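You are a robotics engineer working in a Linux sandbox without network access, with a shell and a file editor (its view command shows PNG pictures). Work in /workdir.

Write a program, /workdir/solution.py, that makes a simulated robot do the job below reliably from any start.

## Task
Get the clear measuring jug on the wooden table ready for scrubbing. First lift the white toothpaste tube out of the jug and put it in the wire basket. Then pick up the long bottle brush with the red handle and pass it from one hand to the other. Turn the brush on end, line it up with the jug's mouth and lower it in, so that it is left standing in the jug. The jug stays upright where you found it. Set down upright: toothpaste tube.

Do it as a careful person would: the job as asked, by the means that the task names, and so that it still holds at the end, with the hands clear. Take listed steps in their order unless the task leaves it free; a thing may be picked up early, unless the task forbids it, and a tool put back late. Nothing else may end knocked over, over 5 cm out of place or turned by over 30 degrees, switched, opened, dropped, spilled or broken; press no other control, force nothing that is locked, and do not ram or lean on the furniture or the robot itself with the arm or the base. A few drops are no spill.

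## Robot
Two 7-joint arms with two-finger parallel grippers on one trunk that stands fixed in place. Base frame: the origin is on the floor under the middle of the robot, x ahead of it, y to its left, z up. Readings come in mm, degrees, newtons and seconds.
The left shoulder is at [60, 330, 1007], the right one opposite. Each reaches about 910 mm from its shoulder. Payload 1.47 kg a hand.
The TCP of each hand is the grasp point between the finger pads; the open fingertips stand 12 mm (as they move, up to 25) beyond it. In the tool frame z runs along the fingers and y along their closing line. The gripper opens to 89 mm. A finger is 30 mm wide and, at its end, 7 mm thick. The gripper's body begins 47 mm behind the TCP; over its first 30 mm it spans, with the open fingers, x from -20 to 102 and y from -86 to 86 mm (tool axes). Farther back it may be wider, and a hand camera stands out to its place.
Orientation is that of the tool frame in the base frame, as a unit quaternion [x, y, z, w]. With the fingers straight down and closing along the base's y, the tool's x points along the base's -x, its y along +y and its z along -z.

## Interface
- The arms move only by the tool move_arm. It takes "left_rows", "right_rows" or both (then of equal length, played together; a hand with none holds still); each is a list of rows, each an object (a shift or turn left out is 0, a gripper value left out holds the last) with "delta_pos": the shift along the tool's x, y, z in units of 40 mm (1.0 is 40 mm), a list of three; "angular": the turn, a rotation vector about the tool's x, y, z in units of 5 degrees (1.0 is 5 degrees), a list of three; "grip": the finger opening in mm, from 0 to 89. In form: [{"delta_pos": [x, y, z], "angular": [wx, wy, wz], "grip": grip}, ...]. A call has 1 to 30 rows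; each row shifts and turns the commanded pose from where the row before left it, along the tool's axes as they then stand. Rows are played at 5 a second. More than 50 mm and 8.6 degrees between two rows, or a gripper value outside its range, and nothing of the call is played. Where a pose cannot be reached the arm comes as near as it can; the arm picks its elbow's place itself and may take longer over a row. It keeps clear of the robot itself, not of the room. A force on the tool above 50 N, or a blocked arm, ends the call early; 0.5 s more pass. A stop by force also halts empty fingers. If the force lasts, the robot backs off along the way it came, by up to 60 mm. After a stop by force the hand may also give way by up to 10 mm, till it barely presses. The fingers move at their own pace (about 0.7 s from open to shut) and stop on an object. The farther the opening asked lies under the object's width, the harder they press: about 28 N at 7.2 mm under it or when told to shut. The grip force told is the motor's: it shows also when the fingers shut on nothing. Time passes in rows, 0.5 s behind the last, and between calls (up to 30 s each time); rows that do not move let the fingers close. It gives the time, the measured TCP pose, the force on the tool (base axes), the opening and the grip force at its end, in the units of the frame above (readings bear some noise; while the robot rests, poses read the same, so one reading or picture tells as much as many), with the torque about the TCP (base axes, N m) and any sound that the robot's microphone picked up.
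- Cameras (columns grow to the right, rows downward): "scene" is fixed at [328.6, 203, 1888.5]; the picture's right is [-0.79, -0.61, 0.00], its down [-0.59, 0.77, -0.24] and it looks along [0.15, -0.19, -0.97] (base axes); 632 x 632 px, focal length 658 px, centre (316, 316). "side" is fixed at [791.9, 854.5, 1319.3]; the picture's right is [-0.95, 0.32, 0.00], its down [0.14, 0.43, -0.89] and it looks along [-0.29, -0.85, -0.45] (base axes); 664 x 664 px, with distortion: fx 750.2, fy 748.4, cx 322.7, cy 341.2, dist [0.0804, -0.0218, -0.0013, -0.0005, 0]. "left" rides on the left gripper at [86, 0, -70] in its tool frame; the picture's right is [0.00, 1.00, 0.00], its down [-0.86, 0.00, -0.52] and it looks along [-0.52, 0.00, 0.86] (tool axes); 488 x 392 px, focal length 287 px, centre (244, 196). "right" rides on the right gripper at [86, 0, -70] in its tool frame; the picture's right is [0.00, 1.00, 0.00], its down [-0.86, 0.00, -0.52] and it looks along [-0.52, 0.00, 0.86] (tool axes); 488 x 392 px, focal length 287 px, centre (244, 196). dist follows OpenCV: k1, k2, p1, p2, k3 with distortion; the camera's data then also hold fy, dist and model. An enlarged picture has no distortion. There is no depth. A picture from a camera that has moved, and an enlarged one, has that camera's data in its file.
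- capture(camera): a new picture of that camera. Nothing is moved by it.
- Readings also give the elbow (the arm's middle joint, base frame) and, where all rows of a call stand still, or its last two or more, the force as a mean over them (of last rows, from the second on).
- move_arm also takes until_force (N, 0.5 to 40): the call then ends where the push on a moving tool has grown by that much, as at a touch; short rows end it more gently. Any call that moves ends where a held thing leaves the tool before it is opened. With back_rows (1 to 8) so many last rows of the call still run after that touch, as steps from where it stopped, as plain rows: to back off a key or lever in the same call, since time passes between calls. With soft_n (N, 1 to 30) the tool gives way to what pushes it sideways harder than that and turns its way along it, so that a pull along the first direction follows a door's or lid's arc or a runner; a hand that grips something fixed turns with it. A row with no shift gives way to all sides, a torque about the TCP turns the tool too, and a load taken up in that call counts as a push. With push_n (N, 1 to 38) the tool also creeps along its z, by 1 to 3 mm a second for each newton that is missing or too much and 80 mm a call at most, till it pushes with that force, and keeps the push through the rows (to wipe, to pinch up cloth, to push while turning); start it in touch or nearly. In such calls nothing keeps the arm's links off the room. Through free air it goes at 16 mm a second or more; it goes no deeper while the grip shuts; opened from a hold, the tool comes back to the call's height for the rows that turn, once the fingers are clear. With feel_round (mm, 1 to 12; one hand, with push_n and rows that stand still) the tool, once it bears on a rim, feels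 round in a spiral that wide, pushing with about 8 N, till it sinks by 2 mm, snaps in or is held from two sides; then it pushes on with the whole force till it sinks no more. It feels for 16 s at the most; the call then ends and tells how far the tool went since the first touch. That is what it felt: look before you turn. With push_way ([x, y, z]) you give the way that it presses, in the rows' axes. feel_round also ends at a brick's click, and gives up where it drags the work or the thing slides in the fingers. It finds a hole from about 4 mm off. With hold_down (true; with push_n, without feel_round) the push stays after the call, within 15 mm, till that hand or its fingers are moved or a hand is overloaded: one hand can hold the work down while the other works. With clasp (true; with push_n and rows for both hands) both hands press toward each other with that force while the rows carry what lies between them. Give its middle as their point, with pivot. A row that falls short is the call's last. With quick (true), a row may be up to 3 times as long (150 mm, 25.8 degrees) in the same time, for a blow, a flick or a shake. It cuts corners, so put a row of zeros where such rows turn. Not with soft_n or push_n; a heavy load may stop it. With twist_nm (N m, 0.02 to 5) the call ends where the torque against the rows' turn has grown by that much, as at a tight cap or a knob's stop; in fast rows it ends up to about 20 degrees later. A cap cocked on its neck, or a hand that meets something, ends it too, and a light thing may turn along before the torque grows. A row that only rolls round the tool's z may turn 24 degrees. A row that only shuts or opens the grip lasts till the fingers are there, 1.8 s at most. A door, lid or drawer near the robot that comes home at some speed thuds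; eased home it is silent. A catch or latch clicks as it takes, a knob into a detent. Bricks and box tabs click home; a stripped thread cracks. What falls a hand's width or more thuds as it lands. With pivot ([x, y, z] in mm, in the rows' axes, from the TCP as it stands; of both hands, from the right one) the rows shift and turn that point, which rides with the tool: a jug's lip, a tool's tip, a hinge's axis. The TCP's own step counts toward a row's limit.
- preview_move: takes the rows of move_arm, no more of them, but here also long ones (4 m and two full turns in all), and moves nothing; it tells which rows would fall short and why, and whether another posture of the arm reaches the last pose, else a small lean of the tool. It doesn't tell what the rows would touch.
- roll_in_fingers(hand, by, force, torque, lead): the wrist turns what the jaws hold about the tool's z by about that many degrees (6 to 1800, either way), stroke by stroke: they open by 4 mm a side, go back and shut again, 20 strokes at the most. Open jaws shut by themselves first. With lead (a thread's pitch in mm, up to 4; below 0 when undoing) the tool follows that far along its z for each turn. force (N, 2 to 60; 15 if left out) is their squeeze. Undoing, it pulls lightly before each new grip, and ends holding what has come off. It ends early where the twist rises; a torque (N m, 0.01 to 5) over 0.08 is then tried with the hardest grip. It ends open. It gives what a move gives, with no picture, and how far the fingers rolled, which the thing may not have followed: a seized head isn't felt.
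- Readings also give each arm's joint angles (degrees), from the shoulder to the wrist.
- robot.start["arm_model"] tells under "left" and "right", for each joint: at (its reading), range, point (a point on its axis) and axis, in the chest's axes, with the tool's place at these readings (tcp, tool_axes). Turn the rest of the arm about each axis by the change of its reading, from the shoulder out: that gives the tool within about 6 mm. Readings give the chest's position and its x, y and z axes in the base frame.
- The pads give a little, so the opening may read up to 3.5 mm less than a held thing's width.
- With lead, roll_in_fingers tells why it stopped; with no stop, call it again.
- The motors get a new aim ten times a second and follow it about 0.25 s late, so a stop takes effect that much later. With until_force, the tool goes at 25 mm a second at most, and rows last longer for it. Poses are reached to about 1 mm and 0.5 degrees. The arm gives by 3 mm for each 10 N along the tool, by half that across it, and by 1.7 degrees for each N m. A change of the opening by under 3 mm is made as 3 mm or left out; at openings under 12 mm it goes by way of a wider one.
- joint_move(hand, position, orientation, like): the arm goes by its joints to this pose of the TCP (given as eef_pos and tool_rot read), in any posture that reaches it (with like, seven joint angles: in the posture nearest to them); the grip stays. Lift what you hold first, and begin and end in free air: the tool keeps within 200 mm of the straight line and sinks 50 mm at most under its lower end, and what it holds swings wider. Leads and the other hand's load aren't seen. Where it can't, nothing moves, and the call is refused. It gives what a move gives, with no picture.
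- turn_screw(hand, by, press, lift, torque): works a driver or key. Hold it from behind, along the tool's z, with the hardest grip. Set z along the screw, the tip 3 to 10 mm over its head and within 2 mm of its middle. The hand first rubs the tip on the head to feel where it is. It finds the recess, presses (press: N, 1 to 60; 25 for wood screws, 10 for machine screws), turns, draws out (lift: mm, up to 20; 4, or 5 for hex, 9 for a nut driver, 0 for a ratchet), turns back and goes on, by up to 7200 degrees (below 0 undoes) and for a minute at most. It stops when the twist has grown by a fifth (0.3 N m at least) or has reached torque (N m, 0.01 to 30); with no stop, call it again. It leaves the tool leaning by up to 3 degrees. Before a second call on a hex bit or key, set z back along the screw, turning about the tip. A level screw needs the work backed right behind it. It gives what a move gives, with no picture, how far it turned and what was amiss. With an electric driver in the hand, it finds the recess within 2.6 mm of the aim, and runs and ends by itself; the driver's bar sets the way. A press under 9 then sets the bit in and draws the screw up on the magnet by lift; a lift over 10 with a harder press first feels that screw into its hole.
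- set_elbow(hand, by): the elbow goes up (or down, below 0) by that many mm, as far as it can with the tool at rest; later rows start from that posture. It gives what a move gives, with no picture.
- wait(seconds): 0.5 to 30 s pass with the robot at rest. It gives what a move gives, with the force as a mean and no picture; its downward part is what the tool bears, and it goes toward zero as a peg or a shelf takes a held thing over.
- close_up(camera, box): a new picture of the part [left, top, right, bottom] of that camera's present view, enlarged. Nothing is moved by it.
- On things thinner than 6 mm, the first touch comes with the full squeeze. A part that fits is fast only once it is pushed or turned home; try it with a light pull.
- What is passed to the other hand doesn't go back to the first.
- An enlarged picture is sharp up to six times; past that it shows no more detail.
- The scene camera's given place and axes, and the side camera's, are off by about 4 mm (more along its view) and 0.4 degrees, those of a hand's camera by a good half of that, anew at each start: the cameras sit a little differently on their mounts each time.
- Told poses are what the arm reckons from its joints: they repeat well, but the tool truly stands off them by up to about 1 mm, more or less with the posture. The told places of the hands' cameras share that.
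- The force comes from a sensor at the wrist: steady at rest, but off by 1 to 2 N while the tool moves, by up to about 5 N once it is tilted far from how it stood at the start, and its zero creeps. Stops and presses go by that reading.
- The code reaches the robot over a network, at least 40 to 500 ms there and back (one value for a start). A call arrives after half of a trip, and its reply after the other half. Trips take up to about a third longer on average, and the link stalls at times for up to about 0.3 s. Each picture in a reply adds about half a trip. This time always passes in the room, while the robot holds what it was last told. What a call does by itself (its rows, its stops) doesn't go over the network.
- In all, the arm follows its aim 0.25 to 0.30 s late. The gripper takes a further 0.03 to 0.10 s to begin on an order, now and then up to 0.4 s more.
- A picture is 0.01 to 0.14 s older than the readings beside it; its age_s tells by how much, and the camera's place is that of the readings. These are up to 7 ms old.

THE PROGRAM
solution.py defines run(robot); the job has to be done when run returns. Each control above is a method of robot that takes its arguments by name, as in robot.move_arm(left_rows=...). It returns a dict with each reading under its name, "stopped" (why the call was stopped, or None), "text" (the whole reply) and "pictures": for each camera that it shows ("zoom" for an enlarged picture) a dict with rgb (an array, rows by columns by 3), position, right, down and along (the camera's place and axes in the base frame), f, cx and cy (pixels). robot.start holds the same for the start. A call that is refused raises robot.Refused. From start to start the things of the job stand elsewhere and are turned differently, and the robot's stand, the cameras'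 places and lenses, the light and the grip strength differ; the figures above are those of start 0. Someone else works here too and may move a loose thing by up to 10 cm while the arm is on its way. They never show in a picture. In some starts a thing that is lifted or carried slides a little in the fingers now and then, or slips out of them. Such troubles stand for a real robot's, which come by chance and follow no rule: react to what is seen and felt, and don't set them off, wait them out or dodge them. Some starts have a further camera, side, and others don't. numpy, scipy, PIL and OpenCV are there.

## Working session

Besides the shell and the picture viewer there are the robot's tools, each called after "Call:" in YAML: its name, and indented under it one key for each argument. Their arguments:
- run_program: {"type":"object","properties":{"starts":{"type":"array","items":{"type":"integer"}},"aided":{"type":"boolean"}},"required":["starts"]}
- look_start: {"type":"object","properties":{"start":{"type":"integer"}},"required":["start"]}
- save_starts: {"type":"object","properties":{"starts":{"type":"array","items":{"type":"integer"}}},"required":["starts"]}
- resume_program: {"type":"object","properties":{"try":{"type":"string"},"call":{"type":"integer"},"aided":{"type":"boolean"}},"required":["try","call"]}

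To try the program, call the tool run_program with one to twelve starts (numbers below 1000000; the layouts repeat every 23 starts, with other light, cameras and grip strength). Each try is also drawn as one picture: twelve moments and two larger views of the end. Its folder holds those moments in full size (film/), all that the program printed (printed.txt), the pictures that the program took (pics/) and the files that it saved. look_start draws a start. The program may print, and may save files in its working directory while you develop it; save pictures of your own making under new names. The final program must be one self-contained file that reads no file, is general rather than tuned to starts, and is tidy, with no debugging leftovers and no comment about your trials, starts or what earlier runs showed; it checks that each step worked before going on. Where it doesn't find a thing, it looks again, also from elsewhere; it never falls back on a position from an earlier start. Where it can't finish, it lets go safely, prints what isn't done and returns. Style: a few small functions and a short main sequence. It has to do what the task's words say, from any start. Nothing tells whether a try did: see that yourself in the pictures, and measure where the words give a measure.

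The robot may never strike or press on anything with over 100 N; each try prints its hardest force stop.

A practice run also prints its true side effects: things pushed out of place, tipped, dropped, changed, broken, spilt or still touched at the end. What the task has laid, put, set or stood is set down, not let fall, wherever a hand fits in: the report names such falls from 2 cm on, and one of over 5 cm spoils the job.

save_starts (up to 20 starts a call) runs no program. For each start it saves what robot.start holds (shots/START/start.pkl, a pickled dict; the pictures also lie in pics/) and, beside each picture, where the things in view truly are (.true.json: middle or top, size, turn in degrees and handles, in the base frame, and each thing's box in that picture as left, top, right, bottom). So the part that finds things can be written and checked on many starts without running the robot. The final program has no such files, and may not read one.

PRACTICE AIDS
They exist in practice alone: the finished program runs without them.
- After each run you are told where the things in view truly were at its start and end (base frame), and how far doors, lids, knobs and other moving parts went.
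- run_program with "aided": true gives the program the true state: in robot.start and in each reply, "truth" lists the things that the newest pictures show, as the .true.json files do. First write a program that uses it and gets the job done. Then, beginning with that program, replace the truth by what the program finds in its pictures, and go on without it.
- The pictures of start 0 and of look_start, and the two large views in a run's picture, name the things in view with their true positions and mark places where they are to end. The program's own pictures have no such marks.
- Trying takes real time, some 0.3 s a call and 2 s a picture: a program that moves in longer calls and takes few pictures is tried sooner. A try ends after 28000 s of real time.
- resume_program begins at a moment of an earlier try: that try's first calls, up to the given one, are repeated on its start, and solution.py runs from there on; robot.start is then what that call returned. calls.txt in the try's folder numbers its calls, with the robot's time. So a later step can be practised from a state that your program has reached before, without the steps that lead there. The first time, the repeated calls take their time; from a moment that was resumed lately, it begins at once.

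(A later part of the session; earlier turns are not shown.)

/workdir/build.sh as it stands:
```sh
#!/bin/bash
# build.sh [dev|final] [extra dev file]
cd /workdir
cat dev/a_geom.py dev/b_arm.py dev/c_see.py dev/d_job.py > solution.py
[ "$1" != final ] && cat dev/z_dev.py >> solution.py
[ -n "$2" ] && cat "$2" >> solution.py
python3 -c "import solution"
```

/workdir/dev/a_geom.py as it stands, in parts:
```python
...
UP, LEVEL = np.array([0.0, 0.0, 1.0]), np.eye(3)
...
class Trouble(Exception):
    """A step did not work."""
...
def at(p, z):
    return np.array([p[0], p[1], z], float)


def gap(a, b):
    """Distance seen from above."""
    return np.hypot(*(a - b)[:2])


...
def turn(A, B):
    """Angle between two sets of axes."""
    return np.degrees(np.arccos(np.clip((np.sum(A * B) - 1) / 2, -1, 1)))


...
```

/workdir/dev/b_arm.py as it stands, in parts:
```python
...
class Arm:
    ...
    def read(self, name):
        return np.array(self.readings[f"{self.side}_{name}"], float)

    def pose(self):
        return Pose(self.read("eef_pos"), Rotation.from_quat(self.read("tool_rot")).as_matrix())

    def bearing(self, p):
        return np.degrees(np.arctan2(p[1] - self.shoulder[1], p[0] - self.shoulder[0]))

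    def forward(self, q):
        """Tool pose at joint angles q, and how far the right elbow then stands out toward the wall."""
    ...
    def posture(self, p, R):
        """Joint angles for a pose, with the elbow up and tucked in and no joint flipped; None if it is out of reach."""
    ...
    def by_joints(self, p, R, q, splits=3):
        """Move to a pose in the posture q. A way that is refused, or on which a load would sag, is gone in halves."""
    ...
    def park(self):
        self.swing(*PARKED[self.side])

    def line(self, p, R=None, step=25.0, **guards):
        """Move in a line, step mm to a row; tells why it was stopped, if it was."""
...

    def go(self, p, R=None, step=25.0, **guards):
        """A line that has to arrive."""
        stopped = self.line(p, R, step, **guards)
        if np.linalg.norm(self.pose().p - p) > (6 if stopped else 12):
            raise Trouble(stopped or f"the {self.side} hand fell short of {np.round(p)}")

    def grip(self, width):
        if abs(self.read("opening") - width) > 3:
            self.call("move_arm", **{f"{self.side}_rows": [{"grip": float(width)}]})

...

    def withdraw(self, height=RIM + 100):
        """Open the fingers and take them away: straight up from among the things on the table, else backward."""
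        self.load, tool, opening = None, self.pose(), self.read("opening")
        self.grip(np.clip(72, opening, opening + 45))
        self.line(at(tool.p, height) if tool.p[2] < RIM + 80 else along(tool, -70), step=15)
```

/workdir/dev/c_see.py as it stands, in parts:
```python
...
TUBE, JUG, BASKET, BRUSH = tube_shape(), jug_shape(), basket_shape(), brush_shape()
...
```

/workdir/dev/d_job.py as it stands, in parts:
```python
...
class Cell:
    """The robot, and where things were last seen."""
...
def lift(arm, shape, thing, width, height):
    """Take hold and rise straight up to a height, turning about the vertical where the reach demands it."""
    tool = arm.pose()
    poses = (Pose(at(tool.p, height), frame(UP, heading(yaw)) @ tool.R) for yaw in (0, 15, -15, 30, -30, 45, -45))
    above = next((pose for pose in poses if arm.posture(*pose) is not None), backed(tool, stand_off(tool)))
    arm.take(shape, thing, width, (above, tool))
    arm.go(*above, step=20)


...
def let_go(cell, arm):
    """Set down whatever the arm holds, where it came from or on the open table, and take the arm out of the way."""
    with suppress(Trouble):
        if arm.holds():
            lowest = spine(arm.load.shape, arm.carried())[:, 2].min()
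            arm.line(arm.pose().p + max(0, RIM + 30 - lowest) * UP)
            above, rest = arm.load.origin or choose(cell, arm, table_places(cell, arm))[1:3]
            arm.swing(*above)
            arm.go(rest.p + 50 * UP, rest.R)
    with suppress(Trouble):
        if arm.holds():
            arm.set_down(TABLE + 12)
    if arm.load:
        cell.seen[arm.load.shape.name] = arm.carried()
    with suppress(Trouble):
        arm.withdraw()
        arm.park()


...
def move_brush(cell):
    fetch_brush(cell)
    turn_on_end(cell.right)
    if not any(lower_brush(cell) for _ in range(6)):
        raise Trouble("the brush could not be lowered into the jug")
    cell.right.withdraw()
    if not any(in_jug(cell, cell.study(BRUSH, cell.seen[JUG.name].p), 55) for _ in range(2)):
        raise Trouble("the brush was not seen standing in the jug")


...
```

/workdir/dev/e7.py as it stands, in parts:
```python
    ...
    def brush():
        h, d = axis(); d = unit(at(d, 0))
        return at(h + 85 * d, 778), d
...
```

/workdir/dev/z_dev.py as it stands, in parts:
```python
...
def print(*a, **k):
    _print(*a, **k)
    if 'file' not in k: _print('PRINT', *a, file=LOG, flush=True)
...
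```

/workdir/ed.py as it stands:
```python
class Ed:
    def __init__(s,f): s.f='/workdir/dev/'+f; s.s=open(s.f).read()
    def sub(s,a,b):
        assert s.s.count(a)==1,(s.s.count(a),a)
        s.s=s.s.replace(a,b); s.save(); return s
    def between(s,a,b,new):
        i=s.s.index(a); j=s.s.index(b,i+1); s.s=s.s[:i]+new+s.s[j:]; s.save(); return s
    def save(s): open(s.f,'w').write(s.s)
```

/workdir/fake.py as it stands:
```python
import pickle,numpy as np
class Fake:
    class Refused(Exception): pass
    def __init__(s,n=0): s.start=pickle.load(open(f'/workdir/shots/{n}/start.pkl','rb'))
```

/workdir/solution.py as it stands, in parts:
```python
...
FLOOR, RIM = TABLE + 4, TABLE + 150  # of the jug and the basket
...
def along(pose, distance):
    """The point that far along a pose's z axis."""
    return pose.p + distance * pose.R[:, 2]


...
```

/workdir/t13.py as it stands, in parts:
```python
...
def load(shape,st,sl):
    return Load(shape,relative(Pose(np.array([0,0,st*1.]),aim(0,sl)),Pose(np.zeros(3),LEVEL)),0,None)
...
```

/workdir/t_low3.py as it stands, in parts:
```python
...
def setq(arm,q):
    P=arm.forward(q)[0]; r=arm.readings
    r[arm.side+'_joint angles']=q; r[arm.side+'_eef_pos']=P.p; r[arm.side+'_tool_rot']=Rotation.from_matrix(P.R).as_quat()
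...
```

```bash
cd /workdir && ./build.sh final && cat > t_rise.py <<'EOF'
import io,contextlib
with contextlib.redirect_stdout(io.StringIO()): from t_elb import rows
from t_low3 import *
cell=Cell(Fake(8)); A=cell.right; seen=set()
for r in sorted(rows,key=lambda r:(round(r[2][0]/20),r[2][1])):
    d=r[3]-r[2]
    if d[2]>120 and r[6][5]<-5:
        key=(round(r[2][0]/20),round(r[2][1]/25),round(r[4]/8),round(r[6][4]/30))
        if key in seen: continue
        seen.add(key); setq(A,r[6]); P=A.pose(); p=at(P.p,r[3][2]); q=A.posture(p,P.R)
        if q is None: print('none'); continue
        way=[A.forward(w) for w in np.linspace(r[6],q,21)]
        print(r[2].astype(int),'op%d y%d b%d'%(r[9],r[4],A.bearing(p)),r[6][2:6].astype(int),'->',q[2:6].astype(int),'mid %.0f max %.0f tilt %.0f out %.0f | rows out %d q4 %d'%(gap(way[10][0].p,p),max(gap(w[0].p,p) for w in way),max(turn(w[0].R,P.R) for w in way),max(w[1] for w in way),r[8],r[7][3]))
EOF
python3 t_rise.py | sed -E 's/  +/ /g; s/\[ /[/g'
```

```text
[466 -141 791] op40 y0 b25 [139 155 31 -22] -> [60 145 47 35] mid 68 max 68 tilt 14 out -33 | rows out -45 q4 146
[464 7 847] op72 y40 b39 [10 148 1 -72] -> [1 154 0 -44] mid 10 max 10 tilt 1 out 83 | rows out 85 q4 155
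[472 -136 792] op0 y2 b25 [144 154 33 -23] -> [75 151 50 12] mid 34 max 34 tilt 8 out -21 | rows out -35 q4 150
[493 -51 823] op72 y33 b32 [-4 150 -1 -66] -> [0 155 0 -31] mid 14 max 14 tilt 0 out 116 | rows out 116 q4 155
[495 7 825] op71 y38 b37 [14 142 2 -71] -> [2 150 1 -41] mid 13 max 13 tilt 2 out 77 | rows out 79 q4 150
[509 19 905] op55 y38 b37 [1 144 -1 -34] -> [-1 135 1 0] mid 14 max 14 tilt 1 out 125 | rows out 132 q4 136
[520 -32 904] op55 y17 b32 [107 147 -7 -28] -> [43 137 -14 5] mid 20 max 20 tilt 4 out 76 | rows out 63 q4 138
[523 -21 831] op72 y34 b33 [2 141 0 -69] -> [0 148 0 -41] mid 12 max 12 tilt 0 out 81 | rows out 82 q4 149
[524 37 849] op71 y39 b38 [2 133 -1 -74] -> [0 141 -1 -53] mid 8 max 8 tilt 0 out 40 | rows out 42 q4 142
[541 -131 904] op55 y22 b22 [25 153 8 -38] -> [6 144 9 0] mid 15 max 15 tilt 2 out 141 | rows out 164 q4 144
[546 -54 807] op72 y30 b29 [9 140 2 -63] -> [1 147 0 -30] mid 15 max 15 tilt 1 out 99 | rows out 99 q4 147
[546 -17 905] op55 y27 b32 [14 140 25 -34] -> [21 132 -17 2] mid 31 max 31 tilt 8 out 109 | rows out 74 q4 102
[541 50 904] op55 y38 b39 [4 134 3 -30] -> [0 126 0 0] mid 12 max 12 tilt 0 out 93 | rows out 105 q4 126
[552 -107 835] op72 y24 b24 [2 144 0 -72] -> [0 151 0 -44] mid 12 max 12 tilt 0 out 102 | rows out 105 q4 152
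[554 -78 821] op72 y27 b26 [16 140 1 -71] -> [2 148 0 -42] mid 13 max 13 tilt 2 out 95 | rows out 102 q4 149
[552 -21 825] op71 y32 b32 [0 136 0 -66] -> [0 143 0 -40] mid 11 max 11 tilt 0 out 75 | rows out 76 q4 143
[569 -11 905] op55 y33 b32 [-2 137 -4 -31] -> [-2 129 5 0] mid 13 max 13 tilt 1 out 111 | rows out 98 q4 125
[568 83 904] op55 y19 b39 [6 109 70 -33] -> [-12 109 -56 18] mid 109 max 109 tilt 23 out 59 | rows out -25 q4 77
[554 156 829] op72 y44 b44 [-2 112 0 -51] -> [0 118 0 -32] mid 8 max 8 tilt 0 out -8 | rows out -6 q4 118
[581 -107 840] op71 y23 b23 [1 140 -1 -67] -> [0 146 -1 -40] mid 11 max 11 tilt 0 out 101 | rows out 101 q4 147
[581 -79 826] op71 y25 b25 [1 136 0 -67] -> [0 143 0 -41] mid 11 max 11 tilt 0 out 88 | rows out 91 q4 144
[574 -42 904] op55 y15 b29 [6 133 45 -35] -> [14 125 -54 10] mid 80 max 80 tilt 19 out 113 | rows out 53 q4 100
[582 -21 824] op71 y31 b30 [0 127 0 -75] -> [0 138 0 -52] mid 12 max 12 tilt 0 out 58 | rows out 56 q4 138
[571 -7 903] op49 y36 b31 [-2 136 -11 -31] -> [61 131 -25 -9] mid 8 max 8 tilt 5 out 120 | rows out 126 q4 127
[586 157 847] op72 y42 b42 [-4 105 1 -56] -> [-1 113 1 -40] mid 7 max 7 tilt 0 out -22 | rows out -26 q4 113
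[572 172 904] op55 y46 b43 [1 110 -4 -19] -> [2 102 1 7] mid 11 max 11 tilt 1 out 25 | rows out 27 q4 103
[606 -95 903] op55 y23 b22 [2 138 1 -31] -> [0 130 0 0] mid 12 max 12 tilt 0 out 123 | rows out 122 q4 130
[600 -66 905] op55 y27 b25 [2 137 -2 -31] -> [-2 129 6 0] mid 13 max 13 tilt 1 out 118 | rows out 105 q4 127
[603 -5 904] op55 y31 b30 [2 130 -1 -28] -> [1 122 5 1] mid 12 max 12 tilt 1 out 97 | rows out 97 q4 123
[601 24 905] op55 y17 b32 [1 117 56 -30] -> [-11 112 -56 13] mid 88 max 88 tilt 18 out 82 | rows out 10 q4 82
[596 98 853] op17 y20 b38 [0 108 42 -46] -> [-9 107 60 -32] mid 5 max 5 tilt 2 out -60 | rows out -60 q4 107
[601 132 858] op21 y22 b40 [0 101 45 -42] -> [-47 109 30 -18] mid 12 max 12 tilt 3 out -100 | rows out -80 q4 99
[604 170 904] op55 y42 b43 [-1 104 -1 -17] -> [0 96 0 7] mid 9 max 9 tilt 0 out 9 | rows out 12 q4 97
[600 176 856] op17 y20 b43 [3 84 61 -41] -> [-58 102 20 -9] mid 35 max 35 tilt 8 out -131 | rows out -110 q4 78
[597 176 855] op24 y22 b42 [0 88 57 -39] -> [-55 103 22 -11] mid 27 max 27 tilt 6 out -128 | rows out -108 q4 81
[601 200 857] op18 y21 b44 [5 76 66 -40] -> [-57 97 18 -6] mid 45 max 45 tilt 10 out -138 | rows out -120 q4 69
[598 203 854] op17 y20 b45 [7 74 66 -42] -> [-59 97 17 -5] mid 52 max 52 tilt 11 out -143 | rows out -123 q4 65
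[599 232 855] op17 y19 b45 [16 49 77 -46] -> [-62 90 13 0] mid 114 max 114 tilt 22 out -156 | rows out -159 q4 36
[594 237 856] op19 y21 b45 [14 56 74 -44] -> [-60 91 14 -1] mid 92 max 92 tilt 18 out -153 | rows out -155 q4 40
[617 -282 904] op55 y4 b4 [3 146 5 -34] -> [4 137 -2 1] mid 15 max 15 tilt 1 out 136 | rows out 134 q4 137
[621 -212 904] op48 y14 b11 [1 143 -5 -34] -> [-8 136 10 -3] mid 14 max 14 tilt 3 out 141 | rows out 172 q4 134
[625 -212 904] op55 y17 b11 [-4 141 -17 -33] -> [-7 132 23 2] mid 30 max 30 tilt 7 out 142 | rows out 134 q4 101
[617 151 856] op23 y20 b41 [-2 91 53 -39] -> [-53 103 23 -13] mid 21 max 21 tilt 5 out -119 | rows out -100 q4 85
[615 157 834] op71 y42 b41 [-6 101 -3 -44] -> [0 106 -2 -28] mid 7 max 7 tilt 1 out -13 | rows out -15 q4 108
[616 192 856] op19 y21 b42 [5 76 64 -40] -> [-57 97 18 -7] mid 45 max 45 tilt 10 out -131 | rows out -115 q4 67
[647 102 855] op17 y40 b36 [13 106 -2 -39] -> [8 109 -6 -24] mid 5 max 5 tilt 0 out 28 | rows out 35 q4 110
[650 134 854] op17 y40 b38 [12 100 2 -37] -> [5 104 -1 -23] mid 5 max 5 tilt 1 out 1 | rows out 10 q4 104
[634 182 903] op55 y47 b42 [12 95 -4 -13] -> [10 87 4 8] mid 9 max 9 tilt 1 out 5 | rows out 15 q4 88
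[659 -74 903] op55 y26 b23 [1 126 -9 -26] -> [5 118 13 3] mid 18 max 18 tilt 3 out 103 | rows out 122 q4 118
```

```bash
cd /workdir && python3 - <<'EOF'
from ed import Ed
e=Ed('b_arm.py')
e.sub('''    def go(self, p, R=None, step=25.0, **guards):
        """A line that has to arrive."""
        stopped = self.line(p, R, step, **guards)
        if np.linalg.norm(self.pose().p - p) > (6 if stopped else 12):
            raise Trouble(stopped or f"the {self.side} hand fell short of {np.round(p)}")
''','''    def go(self, p, R=None, step=25.0, slack=12, **guards):
        """A line that has to arrive."""
        stopped = self.line(p, R, step, **guards)
        if np.linalg.norm(self.pose().p - p) > (6 if stopped else slack):
            raise Trouble(stopped or f"the {self.side} hand fell short of {np.round(p)}")

    def rise(self, p, R):
        """Go up to a pose. Rows let the elbow swing out where a bent-back wrist comes straight, so there the
        joints lead, if their way is nearly a line."""
        now, q = self.read("joint angles"), self.posture(p, R)
        if q is not None and now[5] < -10 < q[5] and gap(self.forward((now + q) / 2)[0].p, p) < 22:
            self.go(self.pose().p + 25 * UP)
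            self.by_joints(p, R, q)
        else:
            self.go(p, R, step=20, slack=25)
''')
Ed('d_job.py').sub("    arm.go(*above, step=20)\n","    arm.rise(*above)\n")
EOF
cat > dev/x7.py <<'EOF'

_fetch = fetch_tube
DONE = []
def fetch_tube(cell):
    if not DONE:
        _fetch(cell); DONE.append(1)
        cell.right.load = cell.right.load._replace(origin=None); let_go(cell, cell.right)
        print('STOOD', cell.seen[TUBE.name].p.round())
    return _fetch(cell)
def move_brush(cell): pass
EOF
./build.sh dev dev/x7.py; awk 'length>120' dev/[a-d]_*.py
```

```text
(no output)
```

Call:
run_program:
  starts: [16,13,12,1,3,4]
  aided: true

```text
start 16: the program ran to its end; ended at 111 s after 76 calls; force stops 0; side effects: none; picture: runs/047_start16/film.png
truly, at the start (base frame, mm): toothpaste tube middle [730.0, 32.0, 836.0], turned -90.0 degrees; basket top [601.0, -350.0, 755.0], turned 179.0 degrees; bottle brush middle [622.0, 354.0, 782.0], turned 81.0 degrees; measuring jug middle [730.0, 17.0, 822.0], turned -90.0 degrees; wire basket middle [601.0, -350.0, 825.0], turned 179.0 degrees
truly, at the end (base frame, mm): toothpaste tube middle [601.0, -348.0, 837.0], turned -93.0 degrees; basket top [601.0, -350.0, 755.0], turned 179.0 degrees; bottle brush middle [622.0, 354.0, 782.0], turned 81.0 degrees; measuring jug middle [730.0, 17.0, 822.0], turned -90.0 degrees; wire basket middle [601.0, -350.0, 825.0], turned 179.0 degrees; navy bottle lid middle [994.0, -194.0, 922.0], turned to -0.0 degrees (shut 0.0, open 150.0); fresh wet wipe middle [932.0, -333.0, 775.0], its own corners [[862.0, -383.0, 766.0], [862.0, -383.0, 767.0], [1017.0, -351.0, 776.0], [1017.0, -351.0, 776.0]], 54% lying open; wet wipes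 pack middle [926.0, -329.0, 768.0]; wipe pile middle [935.0, -331.0, 762.0], turned -80.0 degrees
truly, parts that move: navy bottle lid turns from 0 (shut) to 150 (open) degrees: -0 at the start, -0 to -0 on the way, -0 at the end; navy bottle lid turns from 0 (shut) to 150 (open) degrees: -0 at the start, -0 to -0 on the way, -0 at the end; cream bottle lid turns from 0 (shut) to 150 (open) degrees: -0 at the start, -0 to -0 on the way, -0 at the end; yellow bottle lid turns from 0 (shut) to 150 (open) degrees: -0 at the start, -0 to -0 on the way, -0 at the end; navy bottle lid turns from 0 (shut) to 150 (open) degrees: -0 at the start, -0 to -0 on the way, -0 at the end
STOOD [571. -99. 747.]
Done.

start 13: the program ran to its end; ended at 122 s after 73 calls; force stops 0; side effects: none; picture: runs/047_start13/film.png
truly, at the start (base frame, mm): toothpaste tube middle [730.0, 185.0, 836.0], turned -90.0 degrees; basket top [535.0, -164.0, 755.0], turned -126.0 degrees; bottle brush middle [592.0, 326.0, 782.0], turned -177.0 degrees; measuring jug middle [730.0, 170.0, 822.0], turned -90.0 degrees
truly, at the end (base frame, mm): toothpaste tube middle [545.0, -175.0, 837.0], turned -73.0 degrees; basket top [535.0, -164.0, 755.0], turned -126.0 degrees; bottle brush middle [592.0, 326.0, 782.0], turned -177.0 degrees; measuring jug middle [730.0, 170.0, 822.0], turned -90.0 degrees; wire basket middle [535.0, -164.0, 825.0], turned -126.0 degrees; wet wipe middle [879.0, -86.0, 759.0], its own corners [[890.0, -67.0, 756.0], [925.0, -44.0, 753.0], [830.0, -133.0, 772.0], [838.0, -145.0, 750.0]], 27% lying open
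truly, parts that move: navy bottle lid turns from 0 (shut) to 150 (open) degrees: -0 at the start, -0 to -0 on the way, -0 at the end; navy bottle lid turns from 0 (shut) to 150 (open) degrees: -0 at the start, -0 to -0 on the way, -0 at the end; yellow bottle lid turns from 0 (shut) to 150 (open) degrees: -0 at the start, -0 to -0 on the way, -0 at the end; cream bottle lid turns from 0 (shut) to 150 (open) degrees: -0 at the start, -0 to -0 on the way, -0 at the end
STOOD [542. 170. 746.]
Done.

start 12: the program ran to its end; ended at 770 s after 391 calls; force stops 0; side effects: none; picture: runs/047_start12/film.png
truly, at the start (base frame, mm): toothpaste tube middle [730.0, 93.0, 836.0], turned -90.0 degrees; basket top [572.0, -363.0, 755.0], turned -38.0 degrees; bottle brush middle [575.0, 143.0, 782.0], turned -88.0 degrees; measuring jug middle [730.0, 78.0, 822.0], turned -90.0 degrees
truly, at the end (base frame, mm): toothpaste tube middle [571.0, -358.0, 837.0], turned 87.0 degrees; basket top [572.0, -364.0, 755.0], turned -39.0 degrees; bottle brush middle [568.0, 150.0, 782.0], turned -72.0 degrees; measuring jug middle [730.0, 78.0, 822.0], turned -90.0 degrees; wire basket middle [572.0, -364.0, 825.0], turned -39.0 degrees; wet wipes pack middle [926.0, -379.0, 768.0]; fresh wet wipe middle [932.0, -383.0, 775.0], its own corners [[862.0, -433.0, 766.0], [862.0, -433.0, 767.0], [1017.0, -401.0, 776.0], [1017.0, -401.0, 776.0]], 54% lying open
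truly, parts that move: navy bottle lid turns from 0 (shut) to 150 (open) degrees: -0 at the start, -0 to -0 on the way, -0 at the end; navy bottle lid turns from 0 (shut) to 150 (open) degrees: -0 at the start, -0 to -0 on the way, -0 at the end; cream bottle lid turns from 0 (shut) to 150 (open) degrees: -0 at the start, -0 to -0 on the way, -0 at the end; yellow bottle lid turns from 0 (shut) to 150 (open) degrees: -0 at the start, -0 to -0 on the way, -0 at the end; navy bottle lid turns from 0 (shut) to 150 (open) degrees: -0 at the start, -0 to -0 on the way, -0 at the end
STOOD [676. -92. 938.]
move_tube: the toothpaste tube slipped out of the right hand
move_tube: the toothpaste tube slipped out of the right hand
move_tube: the toothpaste tube was not seen where it had been
move_tube: the toothpaste tube slipped out of the right hand
move_tube: stopped in row 6 (right hand): the held thing left the tool; the commanded pose is now the measured one
move_tube: the toothpaste tube was not seen where it had been
Done.

start 1: the program ran to its end; ended at 525 s after 366 calls; force stops 0; side effects: none; picture: runs/047_start1/film.png
truly, at the start (base frame, mm): toothpaste tube middle [680.0, -5.0, 836.0], turned -90.0 degrees; basket top [566.0, -420.0, 755.0], turned 103.0 degrees; bottle brush middle [609.0, 288.0, 782.0], turned -175.0 degrees; measuring jug middle [680.0, -20.0, 822.0], turned -90.0 degrees
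truly, at the end (base frame, mm): toothpaste tube middle [620.0, -407.0, 837.0], turned -117.0 degrees; basket top [569.0, -416.0, 755.0], turned 101.0 degrees; bottle brush middle [609.0, 288.0, 782.0], turned -175.0 degrees; measuring jug middle [680.0, -18.0, 822.0], turned -91.0 degrees; wire basket middle [569.0, -416.0, 825.0], turned 101.0 degrees; navy bottle lid middle [944.0, -231.0, 922.0], turned to -0.0 degrees (shut 0.0, open 150.0); fresh wet wipe middle [882.0, -433.0, 775.0], its own corners [[812.0, -483.0, 766.0], [812.0, -483.0, 767.0], [967.0, -451.0, 776.0], [967.0, -451.0, 776.0]], 54% lying open; wet wipes pack middle [876.0, -429.0, 768.0]; wipe pile middle [885.0, -431.0, 762.0], turned -80.0 degrees; navy bottle middle [945.0, -231.0, 834.0], turned -86.0 degrees; wet wipe middle [828.0, -186.0, 759.0], its own corners [[840.0, -167.0, 756.0], [875.0, -145.0, 753.0], [780.0, -233.0, 772.0], [788.0, -245.0, 750.0]], 27% lying open
truly, parts that move: navy bottle lid turns from 0 (shut) to 150 (open) degrees: -0 at the start, -0 to -0 on the way, -0 at the end; navy bottle lid turns from 0 (shut) to 150 (open) degrees: -0 at the start, -0 to -0 on the way, -0 at the end; cream bottle lid turns from 0 (shut) to 150 (open) degrees: -0 at the start, -0 to -0 on the way, -0 at the end; yellow bottle lid turns from 0 (shut) to 150 (open) degrees: -0 at the start, -0 to -0 on the way, -0 at the end; navy bottle lid turns from 0 (shut) to 150 (open) degrees: -0 at the start, -0 to -0 on the way, -0 at the end
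move_tube: the toothpaste tube slipped out of the right hand
move_tube: the toothpaste tube slipped out of the right hand
move_tube: the toothpaste tube slipped out of the right hand
move_tube: the toothpaste tube was not seen where it had been
move_tube: the toothpaste tube slipped out of the right hand
move_tube: the toothpaste tube slipped out of the right hand
STOOD [509.  83. 751.]
move_tube: the toothpaste tube slipped out of the right hand
move_tube: stopped in row 8 (right hand): the force on the tool changed by as much as was asked; the commanded pose now lies on the row's line, as far along as the tool got
move_tube: stopped in row 9 (right hand): the force on the tool changed by as much as was asked; the commanded pose now lies on the row's line, as far along as the tool got
move_tube: stopped in row 8 (right hand): the force on the tool changed by as much as was asked; the commanded pose now lies on the row's line, as far along as the tool got
Done.

start 3: the program ran to its end; ended at 108 s after 73 calls; force stops 0; side effects: none; picture: runs/047_start3/film.png
truly, at the start (base frame, mm): toothpaste tube middle [730.0, 133.0, 836.0], turned -90.0 degrees; basket top [573.0, -214.0, 755.0], turned -84.0 degrees; bottle brush middle [658.0, 334.0, 782.0], turned -27.0 degrees; measuring jug middle [730.0, 118.0, 822.0], turned -90.0 degrees
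truly, at the end (base frame, mm): toothpaste tube middle [610.0, -209.0, 837.0], turned -79.0 degrees; basket top [573.0, -214.0, 755.0], turned -84.0 degrees; bottle brush middle [658.0, 334.0, 782.0], turned -27.0 degrees; measuring jug middle [730.0, 118.0, 822.0], turned -90.0 degrees; wire basket middle [573.0, -214.0, 825.0], turned -84.0 degrees; navy bottle lid middle [995.0, -93.0, 922.0], turned to -0.0 degrees (shut 0.0, open 150.0); wet wipe middle [878.0, -136.0, 759.0], its own corners [[890.0, -117.0, 756.0], [925.0, -95.0, 753.0], [830.0, -183.0, 772.0], [838.0, -195.0, 750.0]], 27% lying open; navy bottle middle [995.0, -93.0, 834.0], turned -86.0 degrees
truly, parts that move: navy bottle lid turns from 0 (shut) to 150 (open) degrees: -0 at the start, -0 to -0 on the way, -0 at the end; cream bottle lid turns from 0 (shut) to 150 (open) degrees: -0 at the start, -0 to -0 on the way, -0 at the end; yellow bottle lid turns from 0 (shut) to 150 (open) degrees: -0 at the start, -0 to -0 on the way, -0 at the end; navy bottle lid turns from 0 (shut) to 150 (open) degrees: -0 at the start, -0 to -0 on the way, -0 at the end; navy bottle lid turns from 0 (shut) to 150 (open) degrees: -0 at the start, -0 to -0 on the way, -0 at the end
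STOOD [542.  77. 751.]
Done.

start 4: the program ran to its end; ended at 137 s after 101 calls; force stops 0; side effects: none; picture: runs/047_start4/film.png
truly, at the start (base frame, mm): toothpaste tube middle [780.0, 93.0, 836.0], turned -90.0 degrees; basket top [593.0, -296.0, 755.0], turned -160.0 degrees; bottle brush middle [557.0, 207.0, 782.0], turned 100.0 degrees; measuring jug middle [780.0, 78.0, 822.0], turned -90.0 degrees; wire basket middle [593.0, -296.0, 825.0], turned -160.0 degrees
truly, at the end (base frame, mm): toothpaste tube middle [592.0, -293.0, 837.0], turned -86.0 degrees; basket top [593.0, -296.0, 755.0], turned -160.0 degrees; bottle brush middle [557.0, 207.0, 782.0], turned 100.0 degrees; measuring jug middle [780.0, 78.0, 822.0], turned -90.0 degrees; wire basket middle [593.0, -296.0, 825.0], turned -160.0 degrees
truly, parts that move: navy bottle lid turns from 0 (shut) to 150 (open) degrees: -0 at the start, -0 to -0 on the way, -0 at the end; navy bottle lid turns from 0 (shut) to 150 (open) degrees: -0 at the start, -0 to -0 on the way, -0 at the end; cream bottle lid turns from 0 (shut) to 150 (open) degrees: -0 at the start, -0 to -0 on the way, -0 at the end; yellow bottle lid turns from 0 (shut) to 150 (open) degrees: -0 at the start, -0 to -0 on the way, -0 at the end
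move_tube: the toothpaste tube slipped out of the right hand
STOOD [570. -70. 747.]
Done.
```

```bash
cd /workdir && for d in runs/047*; do echo "== $d leant: $(grep -c leant $d/log.txt) maxout $(grep -oE 'out[0-9]+' $d/log.txt | sed 's/out//' | tail -n +2 | sort -n | tail -3 | tr '\n' ' ') wrong $(grep -c WRONG $d/log.txt)"; grep -E "leant|WRONG" $d/log.txt | sed -E "s/  +/ /g" | cut -c1-220 | head -5; done; python3 t_elb.py | sed -E 's/  +/ /g; s/\[ /[/g' | grep ^047; echo; grep -B1 -A2 -E "^move R.*92[6-9]\] .* op 5[56]" runs/047_start{16,13,3,4}/log.txt | sed -E "s/ F \[[^]]*\]//; s/  +/ /g; s/runs.047_//; s/.log.txt//" | cut -c1-130 | head -30; echo; sed -E "s/  +/ /g; s/\[ /[/g; s/stopped in row [0-9]+ \((left|right) hand\): the force.*/TOUCH/" runs/047_start1/log.txt | grep -vE "jug left|brush left|asket right|^wait" | grep -B7 -m1 "PRINT.*force on\|PRINT.*TOUCH" | cut -c1-200
```

```text
== runs/047_start1 leant: 0 maxout 163 166 189  wrong 0
== runs/047_start12 leant: 0 maxout 193 216 220  wrong 7
SPOT#6 tube left t46 0.68/0.68 ok p [732 94 937] tilt 9 (true 1) err [14 2 0] 9deg WRONG
SPOT#26 tube left+right t296 0.39/0.59/0.70/0.76 ok p [ 613 -350 742] tilt 65 (true 87) err [5 0 2] 0deg WRONG
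SPOT#27 tube right t308 0.62/0.65 ok p [ 614 -330 742] tilt 65 (true 87) err [-4 19 2] 0deg WRONG
SPOT#31 tube left+right t347 0.39/0.59/0.70/0.81 ok p [ 612 -345 752] tilt 72 (true 87) err [3 1 1] 0deg WRONG
SPOT#32 tube right t360 0.63/0.64 ok p [ 610 -334 752] tilt 72 (true 87) err [-4 12 1] 0deg WRONG
== runs/047_start13 leant: 0 maxout 145 148 152  wrong 0
== runs/047_start16 leant: 0 maxout 145 145 160  wrong 1
SPOT#10 tube left t80 0.89/0.91 ok p [570 -99 925] tilt 1 (true 0) err [ 1 1 -14] 1deg WRONG
== runs/047_start3 leant: 0 maxout 143 143 145  wrong 0
== runs/047_start4 leant: 0 maxout 144 145 161  wrong 0
0471 333 [653 -281 1083] [-47 1 52] y-10 p48 [-23 118 -28 26] [-20 120 -30 36] 166 72.4 
04712 61 [655 -100 1090] [-57 -23 33] y20 p27 [-25 126 -7 -12] [-64 125 -88 10] 220 71.6 

start16-move R t78 [ 566 -102 903] y25 p35 op 55.3 24.7 q [ 23 14 1 146 -2 -35 1] out85 
start16:move R t79 [ 566 -102 928] y25 p35 op 55.3 24.5 q [ 22 9 1 147 -2 -30 1] out94 
start16-join R t80 [ 567 -101 1091] y25 p35 op 55.3 23.9 q [ 26 -13 -1 138 3 0 -3] out139 
start16-SPOT#10 tube left t80 0.89/0.91 ok p [570 -99 925] tilt 1 (true 0) err [ 1 1 -14] 1deg WRONG
--
start13-move R t82 [541 168 904] y49 p35 op 55.8 16.1 q [ 38 32 7 116 -3 -23 -2] out-14 
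start13:move R t83 [541 168 928] y49 p35 op 55.8 16.5 q [ 38 28 8 116 -3 -20 -2] out-5 
start13-join R t86 [ 543 167 1092] y49 p35 op 55.8 16.7 q [ 36 12 11 109 6 4 -9] out37 
start13-SPOT#10 tube left t86 0.96/0.96 ok p [544 169 935] tilt 1 (true 2) err [ 2 6 -3] 1deg
--
start3-move R t73 [536 71 904] y41 p35 op 55.4 21.7 q [ 38 22 1 132 -3 -30 1] out21 
start3:move R t74 [536 71 929] y41 p35 op 55.4 21.7 q [ 38 18 1 133 -4 -26 1] out32 
start3-join R t75 [ 535 72 1093] y41 p35 op 55.4 22.0 q [ 41 -1 0 125 8 0 -8] out85 
start3-SPOT#10 tube left t75 0.95/0.95 ok p [541 77 942] tilt 0 (true 0) err [5 6 4] 1deg

SPOT#49 tube left+right t356 0.72/0.40/0.72/0.85 ok p [651 -262 754] tilt 0 (true 0) err [-1 3 4] 1deg
CHOSE cost 25 room -1 [651. -262. 904.] z [80.7 14.2 -57.4] x [56.5 9.9 81.9] 0.2s
join R t364 [558 -279 970] y10 p35 F [0.6 0.9 0.4] op 72.4 0.0 q [5 -7 -6 156 -22 -25 13] out144 
SPOT#50 tube right t364 0.84/0.86 ok p [652 -263 754] tilt 0 (true 0) err [0 2 4] 0deg
move R t366 [612 -269 932] y10 p35 F [0.5 0.8 0.5] op 72.4 0.0 q [6 9 -4 146 -14 -30 8] out142 
SPOT#51 tube right t366 0.69/0.70 ok p [651 -263 754] tilt 0 (true 0) err [-1 2 4] 0deg
move R t369 [633 -267 918] y10 p35 F [-1.7 1. 2. ] op 72.4 0.6 q [2 14 1 142 -11 -31 5] out135 TOUCH
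PRINT move_tube: TOUCH
```

```bash
cd /workdir && python3 - <<'EOF'
from ed import Ed
e=Ed('b_arm.py')
e.sub('''    def withdraw(self, height=RIM + 100):
        """Open the fingers and take them away: straight up from among the things on the table, else backward."""
        self.load, tool, opening = None, self.pose(), self.read("opening")
        self.grip(np.clip(72, opening, opening + 45))
        self.line(at(tool.p, height) if tool.p[2] < RIM + 80 else along(tool, -70), step=15)
''','''    def withdraw(self, height=RIM + 100, backward=False):
        """Open the fingers and take them away: straight up from among the things on the table, or, higher up,
        backward from the handle of a standing brush."""
        self.load, tool, opening = None, self.pose(), self.read("opening")
        self.grip(np.clip(72, opening, opening + 45))
        if tool.p[2] < RIM + 80:
            self.line(at(tool.p, height), step=15)
        elif backward:
            self.line(along(tool, -70), step=15)
''')
d=Ed('d_job.py')
d.sub('''        arm.withdraw()
        arm.park()
''','''        arm.withdraw(backward=cell.passed)
        arm.park()
''')
d.sub("    cell.right.withdraw()\n","    cell.right.withdraw(backward=True)\n")
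EOF
./build.sh final; grep -n "withdraw(" solution.py; awk 'length>120' solution.py; diff old/solution_042.py solution.py; cp solution.py old/solution_048.py
```

```text
246:    def withdraw(self, height=RIM + 100, backward=False):
694:        arm.withdraw(backward=cell.passed)
783:    arm.withdraw()
872:    left.withdraw(LOW + 75)
922:    cell.right.withdraw(backward=True)
162,174c162,174
<         """Move to a pose in the posture q. A way that is refused is halved, and its last bit gone in a line."""
<         try:
<             stopped = self.call("joint_move", hand=self.side, position=p.tolist(), like=q.tolist(),
<                                 orientation=Rotation.from_matrix(R).as_quat().tolist())
<         except self.robot.Refused:
<             if not splits:
<                 return self.go(p, R)
<             middle = (self.read("joint angles") + q) / 2
<             way, heights = self.forward(middle)[0], sorted((p[2], self.pose().p[2]))
<             self.by_joints(at(way.p, np.clip(way.p[2], *heights)), way.R, middle, splits - 1)
<             return self.by_joints(p, R, q, splits - 1)
<         if stopped:
<             raise Trouble(stopped)
---
>         """Move to a pose in the posture q. A way that is refused, or on which a load would sag, is gone in halves."""
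>         middle = (self.read("joint angles") + q) / 2
>         way, heights = self.forward(middle)[0], sorted((p[2], self.pose().p[2]))
>         if not (splits and self.load and way.p[2] < heights[0] - 12):
>             with suppress(self.robot.Refused):
>                 if self.call("joint_move", hand=self.side, position=p.tolist(), like=q.tolist(),
>                              orientation=Rotation.from_matrix(R).as_quat().tolist()):
>                     raise Trouble(self.readings["stopped"])
>                 return
>         if not splits:
>             return self.go(p, R)
>         self.by_joints(at(way.p, np.clip(way.p[2], *heights)), way.R, middle, splits - 1)
>         self.by_joints(p, R, q, splits - 1)
192c192
<     def go(self, p, R=None, step=25.0, **guards):
---
>     def go(self, p, R=None, step=25.0, slack=12, **guards):
195c195
<         if np.linalg.norm(self.pose().p - p) > (6 if stopped else 12):
---
>         if np.linalg.norm(self.pose().p - p) > (6 if stopped else slack):
197a198,207
>     def rise(self, p, R):
>         """Go up to a pose. Rows let the elbow swing out where a bent-back wrist comes straight, so there the
>         joints lead, if their way is nearly a line."""
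>         now, q = self.read("joint angles"), self.posture(p, R)
>         if q is not None and now[5] < -10 < q[5] and gap(self.forward((now + q) / 2)[0].p, p) < 22:
>             self.go(self.pose().p + 25 * UP)
>             self.by_joints(p, R, q)
>         else:
>             self.go(p, R, step=20, slack=25)
> 
236,237c246,248
<     def withdraw(self, height=RIM + 100):
<         """Open the fingers and take them away: straight up from among the things on the table, else backward."""
---
>     def withdraw(self, height=RIM + 100, backward=False):
>         """Open the fingers and take them away: straight up from among the things on the table, or, higher up,
>         backward from the handle of a standing brush."""
240c251,254
<         self.line(at(tool.p, height) if tool.p[2] < RIM + 80 else along(tool, -70), step=15)
---
>         if tool.p[2] < RIM + 80:
>             self.line(at(tool.p, height), step=15)
>         elif backward:
>             self.line(along(tool, -70), step=15)
432a447
> FAR = 760  # a thing lying farther from the shoulder than this can be taken in few ways or none
628c643
<     arm.go(*above, step=20)
---
>     arm.rise(*above)
651,653c666,668
<     sides = range(120, 241, 20) if shape is TUBE else (-110, -90, -70, -50)
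<     for place in product(range(480, 661, 30), range(-340, 261, 30)):
<         yaw, far = arm.bearing(place), max(0, gap(at(place, 0), arm.shoulder) - 600)
---
>     sides, taker = (range(120, 241, 20), cell.right) if shape is TUBE else ((-110, -90, -70, -50), arm)
>     for place in product(range(480, 661, 30), range(20 if arm is cell.left else -340, 261, 30)):
>         yaw, far = arm.bearing(place), gap(at(place, 0), taker.shoulder)
660,661c675,676
<             if room > 30:
<                 yield putting(arm, cost + 200 * np.exp(-room / 40) + 0.2 * far, pose)
---
>             if room > 30 and far < FAR - 20:
>                 yield putting(arm, cost + 200 * np.exp(-room / 40) + 0.2 * max(0, far - 600), pose)
679c694
<         arm.withdraw()
---
>         arm.withdraw(backward=cell.passed)
705,706c720
< def lift_tube(cell, holds):
<     arm = cell.right
---
> def lift_tube(cell, arm, holds):
711a726,738
> def astray(cell, tube):
>     """Whether the tube has left the jug for a place that only the left hand reaches well."""
>     middle = along(tube, TUBE.middle)
>     far = gap(middle, cell.right.shoulder) > max(FAR, gap(middle, cell.left.shoulder))
>     return far and gap(middle, cell.seen[JUG.name].p) > 60
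> 
> 
> def put_in_the_open(cell, arm):
>     lift_tube(cell, arm, FALLEN_TUBE)
>     arm.load = arm.load._replace(origin=None)
>     let_go(cell, arm)
> 
> 
717c744,749
<         if tilt(tube) < 8:
---
>         if astray(cell, tube):
>             arm.park()
>             put_in_the_open(cell, cell.left)
>         elif tilt(tube) > 8:
>             put_in_the_open(cell, arm)
>         else:
719,721d750
<         lift_tube(cell, FALLEN_TUBE)
<         arm.load = arm.load._replace(origin=None)
<         let_go(cell, arm)
725c754
<     lift_tube(cell, UPRIGHT_TUBE)
---
>     lift_tube(cell, arm, UPRIGHT_TUBE)
893c922
<     cell.right.withdraw()
---
>     cell.right.withdraw(backward=True)
```

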